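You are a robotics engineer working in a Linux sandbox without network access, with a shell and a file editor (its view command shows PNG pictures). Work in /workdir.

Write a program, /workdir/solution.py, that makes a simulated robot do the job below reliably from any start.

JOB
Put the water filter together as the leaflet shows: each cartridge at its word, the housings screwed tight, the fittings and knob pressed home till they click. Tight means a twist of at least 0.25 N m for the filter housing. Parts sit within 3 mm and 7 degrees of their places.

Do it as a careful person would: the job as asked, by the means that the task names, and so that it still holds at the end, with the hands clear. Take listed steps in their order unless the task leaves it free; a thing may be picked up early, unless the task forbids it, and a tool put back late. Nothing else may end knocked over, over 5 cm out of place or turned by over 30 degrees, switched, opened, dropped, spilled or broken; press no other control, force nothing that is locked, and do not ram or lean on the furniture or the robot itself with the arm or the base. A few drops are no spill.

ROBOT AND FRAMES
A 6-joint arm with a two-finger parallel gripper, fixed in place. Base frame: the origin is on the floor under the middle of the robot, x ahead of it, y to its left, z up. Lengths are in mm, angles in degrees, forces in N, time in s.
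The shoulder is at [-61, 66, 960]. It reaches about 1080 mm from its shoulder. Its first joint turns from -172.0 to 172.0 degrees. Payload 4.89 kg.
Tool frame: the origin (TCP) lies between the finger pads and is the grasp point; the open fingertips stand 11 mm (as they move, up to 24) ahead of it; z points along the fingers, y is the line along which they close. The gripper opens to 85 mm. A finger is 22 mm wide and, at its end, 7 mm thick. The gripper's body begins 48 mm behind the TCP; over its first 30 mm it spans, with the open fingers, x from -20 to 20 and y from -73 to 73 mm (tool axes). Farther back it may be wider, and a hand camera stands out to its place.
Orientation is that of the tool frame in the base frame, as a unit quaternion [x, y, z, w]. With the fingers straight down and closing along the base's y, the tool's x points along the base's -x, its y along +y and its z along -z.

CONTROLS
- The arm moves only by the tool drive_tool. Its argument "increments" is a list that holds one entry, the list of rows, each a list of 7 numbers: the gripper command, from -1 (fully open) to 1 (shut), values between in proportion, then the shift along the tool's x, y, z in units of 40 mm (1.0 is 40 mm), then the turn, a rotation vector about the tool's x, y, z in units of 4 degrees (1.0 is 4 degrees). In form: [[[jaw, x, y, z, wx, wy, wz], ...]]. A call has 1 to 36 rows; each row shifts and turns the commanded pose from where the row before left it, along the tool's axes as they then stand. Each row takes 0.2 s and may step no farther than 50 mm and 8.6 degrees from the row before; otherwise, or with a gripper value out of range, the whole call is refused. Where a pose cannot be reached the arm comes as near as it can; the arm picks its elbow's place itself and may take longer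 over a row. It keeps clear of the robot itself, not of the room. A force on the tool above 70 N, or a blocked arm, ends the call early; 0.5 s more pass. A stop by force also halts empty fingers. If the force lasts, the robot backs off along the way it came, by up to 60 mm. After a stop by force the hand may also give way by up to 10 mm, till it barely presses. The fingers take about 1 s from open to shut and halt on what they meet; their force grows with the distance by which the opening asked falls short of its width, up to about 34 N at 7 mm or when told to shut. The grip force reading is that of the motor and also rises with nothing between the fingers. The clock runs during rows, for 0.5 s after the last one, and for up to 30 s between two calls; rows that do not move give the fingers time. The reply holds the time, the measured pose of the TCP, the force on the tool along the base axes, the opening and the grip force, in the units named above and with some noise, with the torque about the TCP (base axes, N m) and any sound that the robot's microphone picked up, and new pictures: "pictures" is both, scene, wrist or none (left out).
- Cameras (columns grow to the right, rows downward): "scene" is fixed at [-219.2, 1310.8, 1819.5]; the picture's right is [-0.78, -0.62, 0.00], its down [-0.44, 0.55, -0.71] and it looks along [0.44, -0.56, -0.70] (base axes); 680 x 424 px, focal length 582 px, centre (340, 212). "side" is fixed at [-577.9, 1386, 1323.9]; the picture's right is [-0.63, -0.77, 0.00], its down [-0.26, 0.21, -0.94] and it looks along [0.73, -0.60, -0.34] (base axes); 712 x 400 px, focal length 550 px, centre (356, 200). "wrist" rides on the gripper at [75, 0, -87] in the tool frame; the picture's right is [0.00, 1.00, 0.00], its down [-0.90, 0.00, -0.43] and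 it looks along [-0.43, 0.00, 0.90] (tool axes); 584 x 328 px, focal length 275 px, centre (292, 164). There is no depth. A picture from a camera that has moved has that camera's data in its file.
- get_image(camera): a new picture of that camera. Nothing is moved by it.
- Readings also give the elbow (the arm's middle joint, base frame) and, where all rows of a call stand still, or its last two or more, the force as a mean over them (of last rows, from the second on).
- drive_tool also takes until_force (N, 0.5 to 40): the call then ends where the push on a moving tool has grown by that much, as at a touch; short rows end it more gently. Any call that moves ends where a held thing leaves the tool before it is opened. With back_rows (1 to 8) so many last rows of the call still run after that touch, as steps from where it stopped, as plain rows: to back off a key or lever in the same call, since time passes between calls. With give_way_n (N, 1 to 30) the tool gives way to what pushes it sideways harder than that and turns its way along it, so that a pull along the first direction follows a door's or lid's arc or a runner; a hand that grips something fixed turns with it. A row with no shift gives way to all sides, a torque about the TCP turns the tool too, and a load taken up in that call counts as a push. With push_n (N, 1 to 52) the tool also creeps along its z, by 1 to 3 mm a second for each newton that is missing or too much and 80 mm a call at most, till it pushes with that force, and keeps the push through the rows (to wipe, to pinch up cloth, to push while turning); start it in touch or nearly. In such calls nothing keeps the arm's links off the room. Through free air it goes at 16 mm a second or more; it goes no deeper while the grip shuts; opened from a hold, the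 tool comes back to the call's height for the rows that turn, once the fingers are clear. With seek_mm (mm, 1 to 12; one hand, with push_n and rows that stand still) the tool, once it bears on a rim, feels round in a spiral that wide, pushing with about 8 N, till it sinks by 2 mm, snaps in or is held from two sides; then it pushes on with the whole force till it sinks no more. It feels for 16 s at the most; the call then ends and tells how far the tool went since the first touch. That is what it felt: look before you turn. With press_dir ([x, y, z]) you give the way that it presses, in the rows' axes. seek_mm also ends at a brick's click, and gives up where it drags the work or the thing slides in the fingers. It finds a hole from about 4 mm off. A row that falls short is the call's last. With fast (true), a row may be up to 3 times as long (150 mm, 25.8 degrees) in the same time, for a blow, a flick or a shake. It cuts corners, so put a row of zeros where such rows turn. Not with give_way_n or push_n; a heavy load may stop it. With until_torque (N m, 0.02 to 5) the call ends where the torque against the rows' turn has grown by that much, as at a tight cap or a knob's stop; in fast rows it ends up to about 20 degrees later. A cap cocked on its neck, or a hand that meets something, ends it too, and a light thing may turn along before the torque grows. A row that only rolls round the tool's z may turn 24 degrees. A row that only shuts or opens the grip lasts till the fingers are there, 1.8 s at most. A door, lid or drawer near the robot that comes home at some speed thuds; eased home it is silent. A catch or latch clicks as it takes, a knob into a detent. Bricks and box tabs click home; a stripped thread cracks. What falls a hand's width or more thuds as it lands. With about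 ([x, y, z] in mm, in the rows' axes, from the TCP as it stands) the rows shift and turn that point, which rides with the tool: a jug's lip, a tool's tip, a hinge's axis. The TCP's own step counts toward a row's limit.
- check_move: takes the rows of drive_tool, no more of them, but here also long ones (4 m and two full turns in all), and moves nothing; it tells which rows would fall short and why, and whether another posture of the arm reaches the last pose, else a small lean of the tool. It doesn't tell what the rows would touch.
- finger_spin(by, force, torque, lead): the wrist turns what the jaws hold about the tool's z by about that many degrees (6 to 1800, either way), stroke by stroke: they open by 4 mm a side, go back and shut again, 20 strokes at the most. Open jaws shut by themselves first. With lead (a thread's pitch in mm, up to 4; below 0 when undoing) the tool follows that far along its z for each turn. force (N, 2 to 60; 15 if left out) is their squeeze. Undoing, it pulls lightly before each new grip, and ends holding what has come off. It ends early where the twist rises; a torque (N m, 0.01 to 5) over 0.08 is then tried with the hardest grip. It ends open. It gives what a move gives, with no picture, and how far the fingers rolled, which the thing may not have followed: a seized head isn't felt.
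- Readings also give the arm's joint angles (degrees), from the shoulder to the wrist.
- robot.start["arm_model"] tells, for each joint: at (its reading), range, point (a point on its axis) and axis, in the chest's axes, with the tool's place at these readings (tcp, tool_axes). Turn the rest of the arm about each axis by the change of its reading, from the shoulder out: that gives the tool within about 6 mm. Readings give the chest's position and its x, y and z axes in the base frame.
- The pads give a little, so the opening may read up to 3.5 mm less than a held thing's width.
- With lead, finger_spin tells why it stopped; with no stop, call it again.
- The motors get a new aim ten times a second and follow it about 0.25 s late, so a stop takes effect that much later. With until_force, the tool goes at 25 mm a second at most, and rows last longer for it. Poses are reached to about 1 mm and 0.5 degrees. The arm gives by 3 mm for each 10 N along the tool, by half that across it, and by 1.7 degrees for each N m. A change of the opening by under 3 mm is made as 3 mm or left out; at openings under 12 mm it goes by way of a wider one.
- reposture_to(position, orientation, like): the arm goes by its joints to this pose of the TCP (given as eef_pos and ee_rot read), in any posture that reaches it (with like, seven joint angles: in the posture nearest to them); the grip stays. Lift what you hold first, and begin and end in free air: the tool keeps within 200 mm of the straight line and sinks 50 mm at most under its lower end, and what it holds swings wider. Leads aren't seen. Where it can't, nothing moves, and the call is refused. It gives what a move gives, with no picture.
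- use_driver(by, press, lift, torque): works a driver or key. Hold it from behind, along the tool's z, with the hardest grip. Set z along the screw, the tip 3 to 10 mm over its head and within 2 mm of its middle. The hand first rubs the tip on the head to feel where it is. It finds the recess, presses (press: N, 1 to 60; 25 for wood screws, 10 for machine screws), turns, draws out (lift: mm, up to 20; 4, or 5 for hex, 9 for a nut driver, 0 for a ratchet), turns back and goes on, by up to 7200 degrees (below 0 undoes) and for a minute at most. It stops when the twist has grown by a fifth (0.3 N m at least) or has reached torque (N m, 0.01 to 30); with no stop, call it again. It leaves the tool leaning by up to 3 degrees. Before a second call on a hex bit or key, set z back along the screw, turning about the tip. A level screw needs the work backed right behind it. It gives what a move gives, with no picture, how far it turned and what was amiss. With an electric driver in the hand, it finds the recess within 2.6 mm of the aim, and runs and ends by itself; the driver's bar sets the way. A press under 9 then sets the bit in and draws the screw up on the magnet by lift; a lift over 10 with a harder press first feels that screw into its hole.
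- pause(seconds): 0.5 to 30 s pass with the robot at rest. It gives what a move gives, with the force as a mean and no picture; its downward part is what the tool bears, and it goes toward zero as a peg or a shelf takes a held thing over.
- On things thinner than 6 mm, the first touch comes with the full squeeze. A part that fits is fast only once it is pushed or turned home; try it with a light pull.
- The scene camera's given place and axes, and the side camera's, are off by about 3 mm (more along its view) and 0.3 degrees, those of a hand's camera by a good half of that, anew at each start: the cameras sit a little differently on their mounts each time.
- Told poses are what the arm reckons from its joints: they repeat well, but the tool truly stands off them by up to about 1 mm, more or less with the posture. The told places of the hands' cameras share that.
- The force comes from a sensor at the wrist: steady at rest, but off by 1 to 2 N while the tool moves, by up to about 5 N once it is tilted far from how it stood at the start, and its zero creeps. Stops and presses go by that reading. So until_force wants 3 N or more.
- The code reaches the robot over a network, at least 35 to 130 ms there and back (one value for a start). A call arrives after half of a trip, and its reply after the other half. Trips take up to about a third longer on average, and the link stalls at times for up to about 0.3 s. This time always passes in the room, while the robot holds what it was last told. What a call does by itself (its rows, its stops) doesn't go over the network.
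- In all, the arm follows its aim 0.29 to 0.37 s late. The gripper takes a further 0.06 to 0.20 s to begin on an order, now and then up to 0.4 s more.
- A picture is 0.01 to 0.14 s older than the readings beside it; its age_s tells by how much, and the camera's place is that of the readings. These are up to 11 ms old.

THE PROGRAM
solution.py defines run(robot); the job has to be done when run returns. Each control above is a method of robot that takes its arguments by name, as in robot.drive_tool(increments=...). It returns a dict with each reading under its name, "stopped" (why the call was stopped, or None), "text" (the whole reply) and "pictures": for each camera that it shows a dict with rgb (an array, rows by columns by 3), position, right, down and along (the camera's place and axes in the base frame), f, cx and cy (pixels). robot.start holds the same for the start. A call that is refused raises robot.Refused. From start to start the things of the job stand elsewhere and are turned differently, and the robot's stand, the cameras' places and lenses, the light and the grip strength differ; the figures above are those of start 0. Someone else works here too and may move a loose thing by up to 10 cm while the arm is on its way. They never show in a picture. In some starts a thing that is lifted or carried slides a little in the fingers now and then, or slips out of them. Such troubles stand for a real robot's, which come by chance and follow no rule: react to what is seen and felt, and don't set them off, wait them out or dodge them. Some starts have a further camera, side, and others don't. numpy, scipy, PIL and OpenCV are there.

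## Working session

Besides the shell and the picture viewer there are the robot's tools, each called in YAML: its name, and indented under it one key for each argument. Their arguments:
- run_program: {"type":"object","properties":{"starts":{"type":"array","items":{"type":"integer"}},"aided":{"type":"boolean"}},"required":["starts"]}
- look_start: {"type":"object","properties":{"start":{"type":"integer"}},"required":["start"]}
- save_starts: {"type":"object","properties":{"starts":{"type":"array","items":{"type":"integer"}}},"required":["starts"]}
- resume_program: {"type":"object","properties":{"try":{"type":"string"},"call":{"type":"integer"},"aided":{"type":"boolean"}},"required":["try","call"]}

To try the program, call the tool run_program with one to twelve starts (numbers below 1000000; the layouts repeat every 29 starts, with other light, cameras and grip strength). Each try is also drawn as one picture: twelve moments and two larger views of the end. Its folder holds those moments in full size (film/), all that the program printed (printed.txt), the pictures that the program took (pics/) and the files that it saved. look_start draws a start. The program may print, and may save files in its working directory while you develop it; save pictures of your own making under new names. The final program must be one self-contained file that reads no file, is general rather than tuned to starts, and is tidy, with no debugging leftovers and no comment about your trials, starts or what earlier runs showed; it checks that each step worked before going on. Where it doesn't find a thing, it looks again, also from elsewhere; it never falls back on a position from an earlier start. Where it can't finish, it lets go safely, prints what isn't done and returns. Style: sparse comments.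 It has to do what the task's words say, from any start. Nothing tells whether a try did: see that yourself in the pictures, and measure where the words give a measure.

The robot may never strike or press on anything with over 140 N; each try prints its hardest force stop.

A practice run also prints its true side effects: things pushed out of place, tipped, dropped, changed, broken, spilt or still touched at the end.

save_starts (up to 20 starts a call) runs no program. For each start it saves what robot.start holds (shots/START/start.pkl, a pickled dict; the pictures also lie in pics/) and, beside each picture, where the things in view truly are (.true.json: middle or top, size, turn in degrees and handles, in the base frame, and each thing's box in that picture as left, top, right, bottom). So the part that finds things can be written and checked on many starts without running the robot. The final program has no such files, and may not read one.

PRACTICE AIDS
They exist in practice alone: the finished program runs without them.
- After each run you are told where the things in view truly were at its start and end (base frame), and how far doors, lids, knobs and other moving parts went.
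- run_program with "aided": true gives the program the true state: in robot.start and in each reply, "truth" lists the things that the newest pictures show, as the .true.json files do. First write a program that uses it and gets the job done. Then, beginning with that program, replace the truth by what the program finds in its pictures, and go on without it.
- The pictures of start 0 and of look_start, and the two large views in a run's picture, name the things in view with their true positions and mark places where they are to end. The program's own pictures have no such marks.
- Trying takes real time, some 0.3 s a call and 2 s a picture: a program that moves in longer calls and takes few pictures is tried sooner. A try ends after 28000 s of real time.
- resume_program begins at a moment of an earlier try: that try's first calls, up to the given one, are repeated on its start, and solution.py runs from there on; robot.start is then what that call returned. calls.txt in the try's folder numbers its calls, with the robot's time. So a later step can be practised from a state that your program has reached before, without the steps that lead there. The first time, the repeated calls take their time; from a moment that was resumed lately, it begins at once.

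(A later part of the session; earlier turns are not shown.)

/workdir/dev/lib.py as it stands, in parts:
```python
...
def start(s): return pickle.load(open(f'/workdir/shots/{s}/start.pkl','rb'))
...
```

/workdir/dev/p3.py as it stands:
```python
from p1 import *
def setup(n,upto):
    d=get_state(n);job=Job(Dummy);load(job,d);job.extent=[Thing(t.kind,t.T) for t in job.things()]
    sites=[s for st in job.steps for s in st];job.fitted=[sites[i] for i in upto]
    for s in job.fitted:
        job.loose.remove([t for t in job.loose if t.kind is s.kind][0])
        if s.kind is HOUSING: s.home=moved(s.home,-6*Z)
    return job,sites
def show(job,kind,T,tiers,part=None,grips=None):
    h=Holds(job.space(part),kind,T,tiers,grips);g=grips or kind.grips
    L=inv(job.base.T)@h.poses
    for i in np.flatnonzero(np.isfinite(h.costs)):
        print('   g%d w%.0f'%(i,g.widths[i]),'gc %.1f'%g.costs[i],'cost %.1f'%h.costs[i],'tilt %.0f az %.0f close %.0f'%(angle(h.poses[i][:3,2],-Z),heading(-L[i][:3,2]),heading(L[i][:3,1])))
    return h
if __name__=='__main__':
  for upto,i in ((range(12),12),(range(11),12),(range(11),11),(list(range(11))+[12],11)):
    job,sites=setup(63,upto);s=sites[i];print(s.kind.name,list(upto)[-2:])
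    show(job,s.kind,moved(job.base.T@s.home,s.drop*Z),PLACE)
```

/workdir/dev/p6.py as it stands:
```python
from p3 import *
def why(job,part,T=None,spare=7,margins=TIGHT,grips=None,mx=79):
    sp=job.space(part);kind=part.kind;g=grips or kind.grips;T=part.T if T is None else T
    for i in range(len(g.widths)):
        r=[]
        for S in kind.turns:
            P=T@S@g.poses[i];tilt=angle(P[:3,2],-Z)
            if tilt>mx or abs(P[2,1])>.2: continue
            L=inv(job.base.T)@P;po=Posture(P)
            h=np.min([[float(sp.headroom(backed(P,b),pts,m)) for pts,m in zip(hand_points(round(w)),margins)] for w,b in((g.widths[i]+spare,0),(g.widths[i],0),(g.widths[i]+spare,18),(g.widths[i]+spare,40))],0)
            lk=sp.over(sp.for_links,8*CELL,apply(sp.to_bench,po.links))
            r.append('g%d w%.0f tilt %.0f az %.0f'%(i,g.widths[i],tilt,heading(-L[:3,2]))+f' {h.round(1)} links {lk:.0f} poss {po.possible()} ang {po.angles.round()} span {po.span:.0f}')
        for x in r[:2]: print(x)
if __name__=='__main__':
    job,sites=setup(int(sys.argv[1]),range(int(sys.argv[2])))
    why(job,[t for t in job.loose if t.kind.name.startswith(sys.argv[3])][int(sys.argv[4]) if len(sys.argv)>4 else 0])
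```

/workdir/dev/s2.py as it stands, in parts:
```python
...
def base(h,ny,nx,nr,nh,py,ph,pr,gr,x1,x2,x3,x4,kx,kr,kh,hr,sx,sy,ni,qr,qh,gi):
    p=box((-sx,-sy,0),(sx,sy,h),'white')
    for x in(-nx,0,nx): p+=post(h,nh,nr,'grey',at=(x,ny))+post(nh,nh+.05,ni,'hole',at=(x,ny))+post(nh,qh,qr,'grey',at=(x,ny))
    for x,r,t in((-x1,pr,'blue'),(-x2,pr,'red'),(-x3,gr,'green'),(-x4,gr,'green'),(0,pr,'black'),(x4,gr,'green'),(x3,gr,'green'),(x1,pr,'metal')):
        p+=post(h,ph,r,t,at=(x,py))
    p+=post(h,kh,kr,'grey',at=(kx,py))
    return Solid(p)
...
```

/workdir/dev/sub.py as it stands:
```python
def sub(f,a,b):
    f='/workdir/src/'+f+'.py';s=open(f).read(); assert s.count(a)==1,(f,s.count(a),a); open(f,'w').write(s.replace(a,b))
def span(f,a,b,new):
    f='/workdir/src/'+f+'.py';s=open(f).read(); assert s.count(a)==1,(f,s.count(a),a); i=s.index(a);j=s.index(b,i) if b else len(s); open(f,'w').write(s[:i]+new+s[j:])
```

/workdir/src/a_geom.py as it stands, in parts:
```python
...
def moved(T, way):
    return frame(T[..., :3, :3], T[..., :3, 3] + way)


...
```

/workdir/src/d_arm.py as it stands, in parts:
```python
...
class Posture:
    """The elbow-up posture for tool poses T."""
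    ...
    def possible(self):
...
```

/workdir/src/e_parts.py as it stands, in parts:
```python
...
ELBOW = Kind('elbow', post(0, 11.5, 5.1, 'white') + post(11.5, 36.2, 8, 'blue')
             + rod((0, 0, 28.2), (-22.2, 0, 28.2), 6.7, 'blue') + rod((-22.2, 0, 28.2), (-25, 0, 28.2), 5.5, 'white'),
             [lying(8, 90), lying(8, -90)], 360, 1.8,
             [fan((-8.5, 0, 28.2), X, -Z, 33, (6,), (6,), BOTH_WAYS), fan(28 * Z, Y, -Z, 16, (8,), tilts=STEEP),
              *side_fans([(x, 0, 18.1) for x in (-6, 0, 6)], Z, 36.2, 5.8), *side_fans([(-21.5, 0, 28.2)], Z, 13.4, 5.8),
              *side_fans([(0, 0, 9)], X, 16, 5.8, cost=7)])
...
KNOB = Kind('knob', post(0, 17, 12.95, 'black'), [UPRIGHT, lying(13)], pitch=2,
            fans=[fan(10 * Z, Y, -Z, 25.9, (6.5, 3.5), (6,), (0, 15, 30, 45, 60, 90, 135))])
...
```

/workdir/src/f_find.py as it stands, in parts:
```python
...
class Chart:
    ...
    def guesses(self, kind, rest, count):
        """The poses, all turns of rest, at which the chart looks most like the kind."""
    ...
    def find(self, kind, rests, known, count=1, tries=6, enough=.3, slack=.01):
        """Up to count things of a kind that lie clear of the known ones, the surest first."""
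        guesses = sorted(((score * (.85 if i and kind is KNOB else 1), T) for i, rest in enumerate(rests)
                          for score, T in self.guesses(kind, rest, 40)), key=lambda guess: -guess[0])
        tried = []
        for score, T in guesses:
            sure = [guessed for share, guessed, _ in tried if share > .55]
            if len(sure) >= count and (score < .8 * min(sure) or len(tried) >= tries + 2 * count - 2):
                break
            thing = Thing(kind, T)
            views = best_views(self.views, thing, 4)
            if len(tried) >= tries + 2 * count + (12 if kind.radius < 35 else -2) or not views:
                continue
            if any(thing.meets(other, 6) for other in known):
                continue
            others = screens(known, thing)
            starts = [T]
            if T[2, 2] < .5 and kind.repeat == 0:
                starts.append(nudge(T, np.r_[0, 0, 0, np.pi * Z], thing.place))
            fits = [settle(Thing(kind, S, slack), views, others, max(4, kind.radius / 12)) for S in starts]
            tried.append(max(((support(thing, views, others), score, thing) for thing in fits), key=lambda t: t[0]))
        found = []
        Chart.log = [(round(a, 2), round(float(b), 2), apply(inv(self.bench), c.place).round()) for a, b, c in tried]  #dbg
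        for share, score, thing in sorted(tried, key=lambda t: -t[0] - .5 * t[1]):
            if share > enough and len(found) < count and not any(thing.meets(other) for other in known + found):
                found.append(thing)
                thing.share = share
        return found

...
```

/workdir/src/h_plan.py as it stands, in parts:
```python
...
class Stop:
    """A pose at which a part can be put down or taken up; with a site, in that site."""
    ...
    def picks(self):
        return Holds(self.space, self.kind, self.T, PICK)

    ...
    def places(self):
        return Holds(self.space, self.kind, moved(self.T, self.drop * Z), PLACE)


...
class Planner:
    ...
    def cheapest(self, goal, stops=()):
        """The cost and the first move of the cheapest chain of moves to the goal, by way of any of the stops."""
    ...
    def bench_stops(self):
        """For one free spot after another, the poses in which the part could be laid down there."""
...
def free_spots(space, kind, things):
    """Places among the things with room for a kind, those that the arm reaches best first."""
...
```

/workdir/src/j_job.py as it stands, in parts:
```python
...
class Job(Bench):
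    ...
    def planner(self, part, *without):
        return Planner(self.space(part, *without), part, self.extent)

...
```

```bash
cd /workdir/dev && export OMP_NUM_THREADS=1 OPENBLAS_NUM_THREADS=1; python - <<'EOF'
from sub import *
sub('f_find','''        guesses = sorted(((score * (.85 if i and kind is KNOB else 1), T) for i, rest in enumerate(rests)
                          for score, T in self.guesses(kind, rest, 40)), key=lambda guess: -guess[0])''','''        guesses = sorted((guess for rest in rests for guess in self.guesses(kind, rest, 40)), key=lambda guess: -guess[0])''')
EOF
cat > p4.py <<'EOF'
from p6 import *
job,sites=setup(61,range(12));s=sites[12]
part=[t for t in job.loose if t.kind is ELBOW][0];part.T=moved(part.T,np.array([8,44,0]))
pl=job.planner(part);c=pl.start.picks.costs;print([(int(i),int(c[i])) for i in np.flatnonzero(np.isfinite(c))])
goal=Stop(pl.space,ELBOW,job.base.T@s.home,s);print(np.flatnonzero(np.isfinite(goal.places.costs)))
t=time.time();print(pl.cheapest(goal),time.time()-t)
for (x,y),stops in zip(free_spots(pl.space,ELBOW,pl.kit),pl.bench_stops()):
    print(x,y,len(stops),[float((c+st.places.costs).min().round()) for st in stops],[float((st.picks.costs+goal.places.costs).min().round()) for st in stops],time.time()-t)
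i=c.argmin();P=pl.start.picks.poses[i];po=Posture(moved(P,np.outer(range(0,200,20),Z)));print(po.angles,po.span,po.run,po.possible())
EOF
python p4.py
```

```text
[(32, 0), (33, 0), (34, 1), (35, 1), (37, 0), (39, 1), (41, 9), (43, 10), (116, 0), (117, 0), (118, 0), (119, 0), (120, 0), (121, 0), (122, 1), (123, 0), (124, 3), (125, 3), (126, 0), (127, 0), (128, 0), (129, 0), (130, 3), (131, 3), (132, 1), (133, 0), (134, 9), (135, 9), (136, 0), (137, 0), (138, 0), (139, 0), (140, 9), (141, 9), (142, 1), (143, 0), (176, 0), (177, 0), (178, 0), (179, 0), (180, 0), (181, 0), (182, 0), (183, 0), (192, 3), (193, 4), (196, 3), (197, 4)]
[  0   1   2   3   4   5   6   7   8   9  10  11  12  13  14  15  16  17  18  19  21  23  52  53 102 103 106 107 110 111 114 115]
(inf, None) 0.0001456737518310547
314.375 194.375 16 [inf, inf, inf, inf, inf, inf, inf, inf, 0.0, 0.0, 0.0, 0.0, 0.0, 0.0, 0.0, 0.0] [inf, inf, inf, inf, inf, inf, inf, inf, 9.0, 9.0, inf, inf, 9.0, 5.0, inf, inf] 1.7843871116638184
114.375 144.375 16 [inf, inf, inf, inf, inf, inf, inf, inf, 0.0, 0.0, 0.0, 0.0, 0.0, 0.0, 0.0, 0.0] [inf, inf, inf, inf, inf, inf, inf, inf, 9.0, 9.0, inf, 9.0, 6.0, inf, inf, 19.0] 3.363048791885376
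-205.625 -125.625 16 [inf, inf, inf, inf, inf, inf, inf, inf, 0.0, 0.0, 0.0, 0.0, 0.0, 0.0, 0.0, 0.0] [inf, inf, inf, inf, inf, inf, inf, inf, 5.0, 9.0, 4.0, 9.0, 4.0, 6.0, 5.0, 5.0] 5.426759958267212
54.375 144.375 16 [inf, inf, inf, inf, inf, inf, inf, inf, 0.0, 0.0, 0.0, 0.0, 0.0, 0.0, 0.0, 0.0] [inf, inf, inf, inf, inf, inf, inf, inf, 5.0, 9.0, inf, 9.0, 6.0, inf, inf, inf] 6.933835506439209
-5.625 144.375 16 [inf, inf, inf, inf, inf, inf, inf, inf, 0.0, 0.0, 0.0, 0.0, 0.0, 0.0, 0.0, 0.0] [inf, inf, inf, inf, inf, inf, inf, inf, 5.0, 9.0, inf, 9.0, 6.0, inf, inf, inf] 8.508955717086792
-225.625 -65.625 16 [inf, inf, inf, inf, inf, inf, inf, inf, 0.0, 0.0, 0.0, 0.0, 0.0, 0.0, 0.0, 0.0] [inf, inf, inf, inf, inf, inf, inf, inf, 9.0, inf, 4.0, 13.0, 9.0, 6.0, 5.0, 5.0] 10.479152917861938
-265.625 -125.625 16 [inf, inf, inf, inf, inf, inf, inf, inf, 0.0, 0.0, 0.0, 0.0, 0.0, 0.0, 0.0, 0.0] [inf, inf, inf, inf, inf, inf, inf, inf, 5.0, 5.0, 4.0, inf, 9.0, 6.0, 5.0, 5.0] 12.561494827270508
[[-85.22  -0.01  -0.05  23.61]
 [-85.22  -0.01  -0.05  23.61]
 [-85.22  -0.01  -0.05  23.61]
 [-85.22  -0.01  -0.05  23.61]
 [-85.22  -0.01  -0.05  23.61]
 [-85.22  -0.01  -0.05  23.61]
 [-85.22  -0.01  -0.05  23.61]
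 [-85.22  -0.01  -0.05  23.61]
 [-85.22  -0.01  -0.05  23.61]
 [-85.22  -0.01  -0.05  23.61]] [237.22 242.03 248.36 256.1  265.13 275.31 286.53 298.67 311.63 325.29] [232.4 232.4 232.4 232.4 232.4 232.4 232.4 232.4 232.4 232.4] [ True  True  True  True  True  True  True  True  True  True]
```

```bash
cd /workdir; ls; ls src dev; wc -l src/*.py; cat dev/build.sh; cat dev/dbg.py; cat dev/sub.py
```

```text
dev
pics
runs
shots
solution.py
src
start0
dev:
build.sh
cal0.pkl
core0.py
dbg.py
e1.py
e10.py
e2.py
e2h.py
e3.py
e4.py
e5.py
e6.py
e7.py
e8.py
e8h.py
e9.py
grip_overlay.py
lib.py
lst.py
m1.png
m2.png
mem.py
mock0.py
mont.py
ortho.py
p1.py
p2.py
p3.py
p4.py
p5.py
p6.py
p7.py
p8.py
s1.py
s2.py
s3.py
s4.py
s5.py
s6.py
s7.py
shape.py
states
sub.py
sv.py
t1.py
t10.py
t2.py
t3.py
t4.py
t5.py
t6.py
t7.py
t8.py
truth.py
v1.py
v2.py
v3.py

src:
a_geom.py
b_hand.py
c_view.py
d_arm.py
e_parts.py
f_find.py
g_space.py
h_plan.py
i_bench.py
j_job.py
   221 src/a_geom.py
    91 src/b_hand.py
   247 src/c_view.py
   141 src/d_arm.py
   140 src/e_parts.py
   291 src/f_find.py
   181 src/g_space.py
   187 src/h_plan.py
   245 src/i_bench.py
   424 src/j_job.py
  2168 total
#!/bin/bash
cd /workdir; (cat src/*.py dev/dbg.py; for x in "$@"; do echo "$x"; done) > solution.py; python -c "import solution" && wc -l solution.py; rm -rf __pycache__


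import os, pickle, time
PICS = []
STOP_AFTER_SURVEY = False
KINDS = {k.name: k for k in [BASE, BLOCK, RACK, LEAFLET] + [k for k, _ in KIT]}
np.set_printoptions(suppress=True, precision=2, linewidth=200)
def note(*a):
    with open('log.txt', 'a') as f: print(*a, file=f)
def delta(A, B, tool):
    p = apply(tool, 14 * Z)
    D = B @ inv(A)
    return str(np.round((apply(D, p) - p) @ tool[:3, :3], 1)) + str(np.round(Rotation.from_matrix(D[:3, :3]).as_rotvec(degrees=True) @ tool[:3, :3], 1))
def dump(job):
    sites = [s for st in job.steps for s in st]
    return dict(t=job.arm.reply['t'], error=job.error, base=job.base.T, frame=job.frame, strange=job.strange[::4, ::4].copy(), aim=job.arm.aim, jaws=job.arm.jaws,
                loose=[(t.kind.name, t.T, t.slack) for t in job.loose], fitted=[(sites.index(s), s.home) for s in job.fitted])
def load(job, d):
    sites = [s for st in job.steps for s in st]
    job.error, job.base, job.frame = d['error'], Thing(BASE, d['base']), d['frame']
    job.strange = np.kron(d['strange'], np.ones((4, 4))).astype(np.float32)
    job.loose = [Thing(KINDS[n], T, s) for n, T, s in d['loose']]
    job.fitted = [sites[i] for i, _ in d['fitted']]
    for i, h in d['fitted']: sites[i].home = h
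def checkpoint(job):
    pickle.dump(dump(job), open('state%02d.pkl' % len(job.fitted), 'wb'))
    note('checkpoint', len(job.fitted), job.arm.reply['t'])
RESUME = None
def restore(job):
    if RESUME and job.arm.reply['t'] > 1:
        d = pickle.load(open(RESUME, 'rb')); load(job, d); job.arm.jaws = d['jaws']
def sub(f,a,b):
    f='/workdir/src/'+f+'.py';s=open(f).read(); assert s.count(a)==1,(f,s.count(a),a); open(f,'w').write(s.replace(a,b))
def span(f,a,b,new):
    f='/workdir/src/'+f+'.py';s=open(f).read(); assert s.count(a)==1,(f,s.count(a),a); i=s.index(a);j=s.index(b,i) if b else len(s); open(f,'w').write(s[:i]+new+s[j:])
```

```bash
cd /workdir; cat src/a_geom.py src/b_hand.py src/c_view.py
```

```text
import contextlib
import functools
import itertools

import cv2
import numpy as np
from scipy import linalg, ndimage
from scipy.spatial import ConvexHull
from scipy.spatial.transform import Rotation

X, Y, Z = np.eye(3)


# ---------------------------------------------------------------- geometry

def unit(v):
    v = np.asarray(v, float)
    return v / np.maximum(np.linalg.norm(v, axis=-1, keepdims=True), 1e-9)


def turn(axis, degrees):
    return Rotation.from_rotvec(np.multiply.outer(np.radians(degrees), axis)).as_matrix()


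def frame(rot=np.eye(3), pos=(0, 0, 0)):
    shape = np.broadcast_shapes(np.shape(rot)[:-2], np.shape(pos)[:-1])
    T = np.zeros(shape + (4, 4))
    T[..., :3, :3], T[..., :3, 3], T[..., 3, 3] = rot, pos, 1
    return T


def shift(*pos):
    return frame(pos=np.ravel(pos))


def spin(degrees):
    return frame(turn(Z, degrees))


def moved(T, way):
    return frame(T[..., :3, :3], T[..., :3, 3] + way)


def inv(T):
    return np.linalg.inv(T)


def apply(T, points):
    points = np.asarray(points, float)
    if points.ndim == 1:
        return T[..., :3, :3] @ points + T[..., :3, 3]
    return points @ np.swapaxes(T[..., :3, :3], -1, -2) + T[..., None, :3, 3]


def angle(a, b):
    return np.degrees(np.arccos(np.clip(np.sum(unit(a) * unit(b), -1), -1, 1)))


def apart(A, B):
    """The angle between the orientations of two poses."""
    return np.degrees(np.arccos(np.clip((np.sum(A[..., :3, :3] * B[..., :3, :3], (-1, -2)) - 1) / 2, -1, 1)))


def heading(v):
    return np.degrees(np.arctan2(v[..., 1], v[..., 0]))


def wrap(degrees):
    return (degrees + 180) % 360 - 180


def nudge(T, step, pivot):
    """T shifted by step[:3] and turned by step[3:] (radians) about pivot."""
    R = Rotation.from_rotvec(step[3:]).as_matrix()
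    return frame(R, pivot + step[:3] - R @ pivot) @ T


def swing(a, b):
    """The smallest rotation that takes direction a to direction b."""
    return turn(unit(np.cross(a, b)), angle(a, b))


def across(axis):
    u = unit(np.cross(axis, X if abs(axis[0]) < .8 else Y))
    return u, np.cross(axis, u)


# ---------------------------------------------------------------- solid models

TONES = ['none', 'hand', 'red', 'green', 'blue', 'orange', 'wood', 'white', 'black',
         'grey', 'metal', 'glass', 'paper', 'hole']
TONE = {name: i for i, name in enumerate(TONES)}


def rod(a, b, r, tone, bore=0, ends=True):
    return [('rod', np.array(a, float), np.array(b, float), r, bore, TONE[tone], ends)]


def post(z0, z1, r, tone, bore=0, at=(0, 0)):
    return rod((*at, z0), (*at, z1), r, tone, bore)


def pipe(path, r, tone):
    path = np.array(path, float)
    return [p for a, b in zip(path, path[1:])
            for p in rod(a - .1 * r * unit(b - a), b + .1 * r * unit(b - a), r, tone, ends=False)]


def bend(x, z, r, start, stop, n=4):
    a = np.radians(np.linspace(start, stop, n + 1))
    return [(x + r * np.cos(t), 0, z + r * np.sin(t)) for t in a]


def box(low, high, tone, T=np.eye(4), edges=True):
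    low, high = np.array(low, float), np.array(high, float)
    return [('box', T @ shift((low + high) / 2), np.abs(high - low) / 2, TONE[tone], edges)]


class Solid:
    """A union of rods and boxes, with its possible outline and points on its surface."""

    def __init__(self, pieces, pitch=2.5):
        self.pieces, self.pitch = pieces, pitch
        rods = [p[1:] for p in pieces if p[0] == 'rod']
        boxes = [p[1:] for p in pieces if p[0] == 'box']
        self.a, self.b = (np.array([r[i] for r in rods]).reshape(-1, 3) for i in (0, 1))
        self.r, self.bore = (np.array([r[i] for r in rods], float) for i in (2, 3))
        self.length = np.linalg.norm(self.b - self.a, axis=1)
        self.axis = unit(self.b - self.a)
        self.to_box = inv(np.array([b[0] for b in boxes]).reshape(-1, 4, 4))
        self.half = np.array([b[1] for b in boxes]).reshape(-1, 3)
        self.tone = np.array([r[4] for r in rods] + [b[2] for b in boxes] + [0])
        lines = []
        for k, (a, b, r, bore, _, ends) in enumerate(rods):
            u, v = across(self.axis[k])
            n = int(self.length[k] / pitch) + 1
            for side, t in itertools.product((-r, r), (np.arange(n) + .5) / n):
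                lines.append((*(a + t * (b - a)), *self.axis[k], side, k))
            for end, radius in itertools.product((a, b) if ends else (), (r, bore) if bore else (r,)):
                for t in np.linspace(0, 2 * np.pi, int(2 * np.pi * radius / pitch) + 4, endpoint=False):
                    lines.append((*(end + radius * (u * np.cos(t) + v * np.sin(t))),
                                  *(v * np.cos(t) - u * np.sin(t)), 0, k))
        for k, (T, half, _, edges) in enumerate(boxes):
            for i, s, t in itertools.product(range(3) if edges else (), (-1, 1), (-1, 1)):
                n = int(half[i] / pitch / 1.5) + 1
                for w in (np.arange(n) + .5) / n * 2 - 1:
                    lines.append((*apply(T, np.roll([w, s, t], i) * half), *T[:3, i], 0, len(rods) + k))
        lines = np.array(lines).reshape(-1, 8)
        self.spots, self.runs, self.limb = lines[:, :3], lines[:, 3:6], lines[:, 6]
        self.owner = lines[:, 7].astype(int)
        self.skins = {}

    def outline(self, eye):
        """Points that may lie on an outline as seen from eye."""
        ray = self.spots - eye
        ray -= self.runs * np.sum(ray * self.runs, 1, keepdims=True)
        sine = np.clip(np.abs(self.limb) / np.maximum(np.linalg.norm(ray, axis=1), 1e-6), 0, 1)
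        ray = unit(ray)
        return (self.spots + np.cross(self.runs, ray) * (self.limb * np.sqrt(1 - sine ** 2))[:, None]
                - ray * (np.abs(self.limb) * sine)[:, None])

    def cast(self, eye, rays):
        """For each unit ray from eye: how far it goes and which piece it hits (-1 for none)."""
        hits = []
        with np.errstate(all='ignore'):
            if len(self.r):
                o = eye - self.a
                oz, dz = np.sum(o * self.axis, 1), rays @ self.axis.T + 1e-9
                qa, qb, qc = np.maximum(1 - dz ** 2, 1e-9), rays @ o.T - oz * dz, np.sum(o * o, 1) - oz ** 2
                outer = np.sqrt(qb ** 2 - qa * (qc - self.r ** 2))
                inner = np.sqrt(qb ** 2 - qa * (qc - self.bore ** 2))
                s0, s1 = -oz / dz, (self.length - oz) / dz
                near = np.maximum((-qb - outer) / qa, np.minimum(s0, s1))
                far = np.minimum((-qb + outer) / qa, np.maximum(s0, s1))
                hollow = ((-qb - inner) / qa < near) & (near < (-qb + inner) / qa)
                near = np.where(hollow, (-qb + inner) / qa, near)
                hits.append(np.where((near < far) & (near > 0), near, np.inf))
            if len(self.half):
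                o = apply(self.to_box, eye)
                d = np.einsum('kij,nj->nki', self.to_box[:, :3, :3], rays) + 1e-12
                s0, s1 = (-self.half - o) / d, (self.half - o) / d
                near, far = np.minimum(s0, s1).max(2), np.maximum(s0, s1).min(2)
                hits.append(np.where((near < far) & (near > 0), near, np.inf))
        hits = np.hstack(hits)
        depth = hits.min(1)
        return depth, np.where(np.isfinite(depth), hits.argmin(1), -1)

    def distance(self, points):
        """Signed distance of points from the solid."""
        out = []
        if len(self.r):
            d = points[..., None, :] - self.a
            along = np.sum(d * self.axis, -1)
            radius = np.sqrt(np.maximum(np.sum(d * d, -1) - along ** 2, 0))
            side = np.maximum(radius - self.r, np.where(self.bore > 0, self.bore - radius, -1e3))
            out.append(np.stack([side, np.abs(along - self.length / 2) - self.length / 2, side * 0 - 1e3], -1))
        if len(self.half):
            local = np.einsum('kij,...j->...ki', self.to_box[:, :3, :3], points) + self.to_box[:, :3, 3]
            out.append(np.abs(local) - self.half)
        q = np.concatenate(out, -2)
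        return (np.linalg.norm(np.maximum(q, 0), axis=-1) + np.minimum(q.max(-1), 0)).min(-1)

    def skin(self, gap):
        """Points on the surface, about gap apart."""
        if gap not in self.skins:
            def steps(a, b):
                return np.linspace(a, b, int(np.ceil(abs(b - a) / gap)) + 1)
            points = []
            for a, axis, length, r, bore in zip(self.a, self.axis, self.length, self.r, self.bore):
                u, v = across(axis)
                rings = [(z, r) for z in steps(0, length)]
                rings += [(z, s) for z in (0, length) for s in steps(bore, r)[:-1]]
                for z, s in rings:
                    t = np.linspace(0, 2 * np.pi, 4 * int(np.pi * s / gap / 2 + 1), endpoint=False)[:, None]
                    points.append(a + z * axis + s * (u * np.cos(t) + v * np.sin(t)))
            for T, half in zip(inv(self.to_box), self.half):
                for i in range(3):
                    sides = [(-h, h) if i == j else steps(-h, h) for j, h in enumerate(half)]
                    points.append(apply(T, np.stack(np.meshgrid(*sides), -1).reshape(-1, 3)))
            self.skins[gap] = np.unique(np.vstack(points).round(2), axis=0)
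        return self.skins[gap]


# ---------------------------------------------------------------- the hand

def tip_reach(width):
    """How far the fingertips stand ahead of the TCP."""
    return np.sqrt(57.5 ** 2 - (width / 2 - 5.5) ** 2) - 33


def bar(a, b, half_x, half_thick):
    a, b = np.array([0., *a]), np.array([0., *b])
    z = unit(b - a)
    return box((-half_x, -half_thick, 0), (half_x, half_thick, np.linalg.norm(b - a)), 'hand',
               frame(np.column_stack([X, np.cross(z, X), z]), a), edges=False)


@functools.cache
def finger_pieces(width):
    y, z = width / 2, tip_reach(width)
    pieces = []
    for s in (-1, 1):
        pieces += box((-11, s * y, z - 37.5), (11, s * (y + 7.5), z), 'hand')
        pieces += box((-8, s * y, z - 37.5), (8, s * (y + 12), z - 6), 'hand', edges=False)
        pieces += bar((s * (y + 7), z - 36), (s * (y + 7), z - 50), 15, 7)
        pieces += bar((s * (y + 7), z - 44), (s * (y + 25), z - 50), 14, 7)
        pieces += bar((s * (y + 25), z - 44), (s * (57 + width / 9), -62 - width / 4.5), 15, 7)
        pieces += bar((s * (y + 7), z - 44), (s * 13, -75), 19.5, 7)
    return pieces


BODY = Solid(box((-20, -36, -100), (20, 36, -48), 'hand') + post(-200, -88, 39, 'hand')
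             + post(-290, -200, 45, 'hand') + box((-55, -19, -120), (-20, 19, -80), 'hand')
             + box((-15, -20, -28), (15, 20, 2), 'hand', frame(turn(Y, -25.5), (75, 0, -87)))
             + box((38, -8, -125), (75, 8, -100), 'hand'), pitch=50)


@functools.cache
def fingers(width):
    return Solid(finger_pieces(width))


@functools.cache
def hand_points(width):
    """Points on the pads, on the knuckles and on the body."""
    pieces = finger_pieces(width)
    return (Solid(pieces[:2] + pieces[6:8], 50).skin(5.5), Solid(pieces[2:6] + pieces[8:], 50).skin(14),
            BODY.skin(19))


TILTS = (0, 15, 30, 38, 45, 52, 60, 70, 80, 90, 105, 120, 135, 150)
BOTH_WAYS = TILTS + tuple(-tilt for tilt in TILTS[1:])
STEEP = (0, 15, -15, 30, -30, 45, -45)


def fan(centre, close, along, width, depths=(), dips=(), tilts=TILTS, cost=0):
    """Grips on a line of contact that runs along a direction, tilted from it about the closing axis.

    The pads take the centre of that line at one of depths behind their ends, or reach over it
    with a corner by one of dips.
    """
    grips = []
    for tilt, side in itertools.product(tilts, (1, -1)):
        y, z = side * close, turn(close, tilt) @ along
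        R = np.column_stack([np.cross(y, z), y, z])
        u, _, w = along @ R
        spots = [(0, depth, depth) for depth in depths]
        for dip in dips if abs(u) > .4 else ():
            x = max(0, 11 - dip / (2 * abs(w) + 1e-9))
            spots.append((-np.sign(u * w) * x, (dip - abs(w) * (11 - x)) / abs(u), dip))
        grips += [(frame(R, centre - R @ (x, 0, tip_reach(width) - depth)), width, cost + 14 / bite)
                  for x, depth, bite in spots]
    return grips


def takes(solid, G, width):
    """Whether the open hand can come to grip G on a solid, and close, without meeting other parts of it."""
    low, high = solid.skin(4).min(0) - 4, solid.skin(4).max(0) + 4
    for opening, backs, margin in ((width + 4, [0], 0), (width + 18, [0, 12, 28, 50], .8)):
        for points, least in zip(hand_points(round(opening)), (margin, 2, 4)):
            points = apply(G @ frame(pos=-np.outer(backs, Z)), points).reshape(-1, 3)
            points = points[np.all((points > low) & (points < high), 1)]
            if len(points) and solid.distance(points).min() < least:
                return False
    return True


class Grips:
    """Tool poses in a thing's frame, the widths they close to and their costs."""

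    def __init__(self, grips):
        self.poses, self.widths, self.costs = (np.array(column) for column in zip(*grips))


# ---------------------------------------------------------------- pictures

PALEST = 3.2


def ramp(x, low, high):
    return np.clip((x - low) / (high - low), 0, 1)


def levels(share):
    """An image of shares from 0 to 1, packed into bytes."""
    return np.clip(share * 255 + .5, 0, 255).astype(np.uint8)


def shares(image):
    return image * np.float32(1 / 255) if image.dtype == np.uint8 else image


def sample(image, uv):
    uv = np.asarray(uv, np.float32)
    flat = uv.reshape(-1, 2)
    rows = -(-len(flat) // 4096)
    grid = np.zeros((rows * 4096 if rows > 1 else max(len(flat), 1), 2), np.float32)
    grid[:len(flat)] = flat
    out = cv2.remap(image, grid.reshape(max(rows, 1), -1, 2), None, cv2.INTER_LINEAR,
                    borderMode=cv2.BORDER_REPLICATE)
    return shares(out.reshape(len(grid), -1)[:len(flat)].reshape(uv.shape[:-1] + image.shape[2:]))


def disc(radius):
    n = int(radius + .5)
    return (np.hypot(*np.mgrid[-n:n + 1, -n:n + 1]) <= radius + .3).astype(np.uint8)


def camera_pose(picture):
    axes = np.column_stack([picture[k] for k in ('right', 'down', 'along')])
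    return frame(Rotation.from_matrix(axes).as_matrix(), picture['position'])


class View:
    """A picture with its camera, its colour classes and, on the wrist, the fingers before it."""

    def __init__(self, picture, mount=None, width=85):
        self.rgb = np.asarray(picture['rgb'])
        self.f, self.middle = picture['f'], np.array([picture['cx'], picture['cy']]) - .5
        self.size = np.array(self.rgb.shape[1::-1])
        self.told = camera_pose(picture)
        self.tool = None if mount is None else self.told @ inv(mount)
        self.fingers = None if mount is None else fingers(round(width))
        self.correct(np.eye(4))
        self.classify()

    def correct(self, error):
        self.error, self.pose = error, self.told @ error
        self.eye, self.R = self.pose[:3, 3], self.pose[:3, :3]

    def classify(self):
        rgb = self.rgb.astype(np.float32)
        smooth = cv2.GaussianBlur(rgb, (0, 0), .7)
        few = smooth[::4, ::4].reshape(-1, 3)
        few = few[(few.max(1) > 55) & (few.max(1) < 245)]
        logs = np.log(few + 1)
        tint = logs - logs.mean(1, keepdims=True)
        cast = np.array([.08, 0, -.08])
        for width in (.15, .1, .06, .06):
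            weight = np.exp(-np.sum((tint - cast) ** 2, 1) / (2 * width ** 2)) + 1e-12
            cast = weight @ tint / weight.sum()
        self.level = float(np.exp(weight @ logs.mean(1) / weight.sum()))
        gain = np.exp(-cast).astype(np.float32)
        balanced = smooth * (gain + (1 - gain) * ramp(smooth.min(2, keepdims=True), 215, 250))
        hue, _, value = cv2.split(cv2.cvtColor(balanced, cv2.COLOR_RGB2HSV))
        sat = (value - balanced.min(2)) / (value + 8)
        light = value / self.level

        def band(middle, half, soft):
            return ramp(np.abs(wrap(hue - middle)), half + soft, half)

        plain, dark = ramp(sat, .42, .27), levels(ramp(light, 1.1, .7))
        self.tones = {'red': levels(band(0, 13, 6) * ramp(sat, .3, .5)),
                      'green': levels(band(125, 40, 20) * ramp(sat, .18, .38)),
                      'blue': levels(band(218, 22, 15) * ramp(sat, .22, .42)),
                      'glass': levels(band(218, 30, 20) * ramp(sat, .06, .2)),
                      'orange': levels(band(21, 7, 6) * ramp(sat, .4, .56)),
                      'wood': levels(band(30, 12, 8) * ramp(sat, .17, .3) * ramp(sat, .78, .65)),
                      'white': levels(plain * ramp(light, .35, .65)),
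                      'black': levels(ramp(light, .85, .55) * ramp(sat, .5, .35)),
                      'grey': levels(plain), 'hole': dark, 'hand': dark}
        self.light, self.pallor = light, levels(balanced.min(2) / self.level / PALEST)
        self.colour = cv2.GaussianBlur(rgb, (0, 0), .55)

    def clear(self):
        """Where the fingers don't hide the bench."""
        uv = np.stack(np.meshgrid(*(np.arange(n // 4) * 4 + 1.5 for n in self.size)), -1)
        clear = np.isinf(self.screened(self.rays(uv.reshape(-1, 2)))).reshape(uv.shape[:2]).astype(np.float32)
        return levels(cv2.resize(cv2.erode(clear, np.ones((3, 3))), tuple(self.size)))

    def bare(self):
        """Where the picture shows a wide, even surface."""
        smooth = np.log(cv2.GaussianBlur(self.rgb.astype(np.float32), (0, 0), 1.1) + 25)
        slope = np.hypot(cv2.Sobel(smooth, -1, 1, 0), cv2.Sobel(smooth, -1, 0, 1)).max(2) / 8
        even = (slope < np.clip(3.2 * np.percentile(slope, 30), .012, .025)) & (self.clear > 127)
        _, labels, stats, _ = cv2.connectedComponentsWithStats(
            cv2.morphologyEx(even.astype(np.uint8), cv2.MORPH_OPEN, disc(2.5)), connectivity=4)
        wide = (stats[labels, cv2.CC_STAT_AREA] > 9000) & (labels > 0)
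        return cv2.morphologyEx(levels(wide), cv2.MORPH_CLOSE, disc(2))

    def cues(self):
        """For each tone, a map of where it stands out from its surroundings."""
        def relative(image):
            small = cv2.medianBlur(np.clip(image[::2, ::2] * 80, 8, 255).astype(np.uint8), 51)
            return image * 80 / cv2.resize(small, tuple(self.size))
        plain, busy = shares(self.tones['grey']), 1 - shares(self.bare)
        dark = levels(ramp(relative(self.light), .85, .55) * busy)
        floor = cv2.morphologyEx(self.light, cv2.MORPH_OPEN, disc(np.clip(11 * self.f / (self.eye[2] - TABLE), 3, 25)))
        return {**self.tones, 'black': dark, 'hole': dark,
                'white': levels(ramp(relative(PALEST * shares(self.pallor)), 1, 1.25) * plain * busy),
                'metal': levels(ramp(self.light / (floor + .05), 1.03, 1.35) * plain)}

    def zoom(self, distance):
        """By how much tolerances in pixels widen for what is that near."""
        return max(1, self.f / distance / 1.3)

    def project(self, points):
        p = (np.asarray(points, float) - self.eye) @ self.R
        return self.f * p[..., :2] / np.maximum(p[..., 2:], 1e-3) + self.middle

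    def rays(self, uv):
        uv = (np.asarray(uv, float) - self.middle) / self.f
        return unit(np.concatenate([uv, np.ones_like(uv[..., :1])], -1) @ self.R.T)

    def ground(self, uv, z):
        ray = self.rays(uv)
        return self.eye + ray * ((z - self.eye[2]) / np.minimum(ray[..., 2], -1e-6))[..., None]

    def inside(self, uv, margin=2):
        return np.all((uv >= margin) & (uv <= self.size - 1 - margin), -1)

    def cast(self, solid, T, rays):
        return solid.cast(apply(inv(T), self.eye), rays @ T[:3, :3])

    def screened(self, rays, others=()):
        """How far each ray goes before it meets the fingers or one of the others."""
        depth = np.full(len(rays), np.inf)
        for solid, T in ([(self.fingers, self.tool)] if self.fingers else []) + list(others):
            depth = np.minimum(depth, self.cast(solid, T, rays)[0])
        return depth

    def shows(self, points, others=(), margin=4):
        points = np.asarray(points, float).reshape(-1, 3)
        reach = np.linalg.norm(points - self.eye, axis=1)
        return (self.inside(self.project(points), margin)
                & (self.screened(unit(points - self.eye), others) > reach - 2))

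    def tone_at(self, tone, uv):
        """How well the picture at uv (points by places by 2) suits each point's tone."""
        out = np.ones(uv.shape[:-1], np.float32)
        for t in np.unique(tone):
            if TONES[t] in self.tones:
                out[tone == t] = sample(self.tones[TONES[t]], uv[tone == t])
        return out


# ---------------------------------------------------------------- fitting models to pictures

BRIGHTNESS = np.array([{'hand': -2, 'black': -2, 'hole': -2, 'white': 1}.get(t, 0) for t in TONES])
VIVID = np.array([t in ('red', 'green', 'blue', 'orange', 'wood') for t in TONES])


class Outline:
    """The edges that a solid at pose T should show in a view."""

    def __init__(self, view, solid, T, others=()):
        self.view = view
        points = apply(T, solid.outline(apply(inv(T), view.eye)))
        uv = view.project(points)
        index = np.flatnonzero(view.inside(uv, 3))
        points, uv = points[index], uv[index]
        run = view.project(points + .1 * solid.runs[index] @ T[:3, :3].T) - uv
        normal = unit(run[:, ::-1] * [1, -1])
        reach = np.linalg.norm(points - view.eye, axis=1)
        keep = np.linalg.norm(run, axis=1) > .02 * view.f / reach
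        rays = view.rays(np.vstack([uv - .3 * normal, uv + .3 * normal, uv - 1.6 * normal, uv + 1.6 * normal]))
        depth, piece = (x.reshape(4, -1) for x in view.cast(solid, T, rays))
        play = 4 + .8 * np.abs(solid.limb[index])
        mine = (piece[:2] == solid.owner[index]) & (np.abs(depth[:2] - reach) < play)
        flip = mine[1] & ~mine[0]
        tone = solid.tone[piece]
        inner, outer = np.where(flip, tone[3], tone[2]), np.where(flip, tone[2], tone[3])
        keep &= (mine[0] ^ mine[1]) & (tone[0] != tone[1]) & (inner != outer) & (inner > 0)
        keep &= (tone[0] == tone[2]) & (tone[1] == tone[3]) & (inner != TONE['glass'])
        keep &= depth[:2].min(0) > reach - play
        normal[flip] *= -1
        keep = np.flatnonzero(keep)
        rays = view.rays(np.vstack([uv[keep] - 2 * normal[keep], uv[keep] + 2 * normal[keep]]))
        keep = keep[view.screened(rays, others).reshape(2, -1).min(0) > reach[keep]]
        self.index, self.points, self.uv, self.normal = index[keep], points[keep], uv[keep], normal[keep]
        self.inner, self.outer = inner[keep], outer[keep]
        self.zoom = view.zoom(reach[keep].mean()) if len(keep) else 1

    def __len__(self):
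        return len(self.index)

    def evidence(self, uv):
        """How much each place (points by places by 2) looks like its edge, and the contrast there."""
        view, n = self.view, self.normal[:, None]
        step = sample(view.colour, uv - .7 * n) - sample(view.colour, uv + .7 * n)
        contrast = np.sqrt(np.sum(step ** 2, -1)) / view.level
        within, without = uv - 1.7 * n, uv + 1.7 * n
        suits, spills = view.tone_at(self.inner, within), view.tone_at(self.inner, without)
        beyond = view.tone_at(self.outer, without)
        rise = sample(view.light, within) - sample(view.light, without)
        sign = np.sign(BRIGHTNESS[self.inner] - BRIGHTNESS[self.outer])[:, None]
        vivid, vivid_beyond = VIVID[self.inner][:, None], VIVID[self.outer][:, None]
        gate = np.where(vivid, np.clip(suits - spills * (self.outer != TONE['hole'])[:, None], 0, 1),
                        suits * np.where(vivid_beyond | (sign == 0), 1, ramp(sign * rise, -.02, .08)))
        gate = gate * (.3 + .7 * beyond)
        busy = np.isin(self.inner, (TONE['metal'], TONE['paper']))
        if busy.any():
            step = sample(view.colour, without[busy]) - sample(view.colour, uv[busy] + 3.2 * n[busy])
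            gate[busy] /= 1 + np.sum(step ** 2, -1) / (.1 * view.level) ** 2
        if TONE['paper'] in self.inner:
            gate *= .3 + .7 * sample(view.bare, uv + 9 * n)
        return gate * contrast ** 2 / (contrast ** 2 + .1 ** 2), contrast

    def search(self, span):
        """For each point: where along its normal the edge lies, and how sure that is."""
        span = span * self.zoom
        s = np.arange(-np.ceil(span) - .5, np.ceil(span) + .6, .5)
        strength, contrast = self.evidence(self.uv[:, None] + s[:, None] * self.normal[:, None])
        left, mid, right = contrast[:, :-2], contrast[:, 1:-1], contrast[:, 2:]
        strength = strength[:, 1:-1] * ((mid >= left) & (mid > right))
        k = np.argmax(strength * (mid + .02) ** .25 * np.exp(-.5 * (s[1:-1] / span) ** 2), 1)
        i = np.arange(len(k))
        fine = .25 * (left - right)[i, k] / np.minimum((left - 2 * mid + right)[i, k], -1e-6)
        return s[1:-1][k] + np.clip(fine, -.3, .3), strength[i, k]

    def rates(self):
        """How the edge's place (px) changes as each point moves (mm)."""
        view = self.view
        p = (self.points - view.eye) @ view.R
        g = np.column_stack([self.normal, -np.sum(self.normal * p[:, :2], 1) / p[:, 2]])
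        return (g * (view.f / p[:, 2:])) @ view.R.T
```

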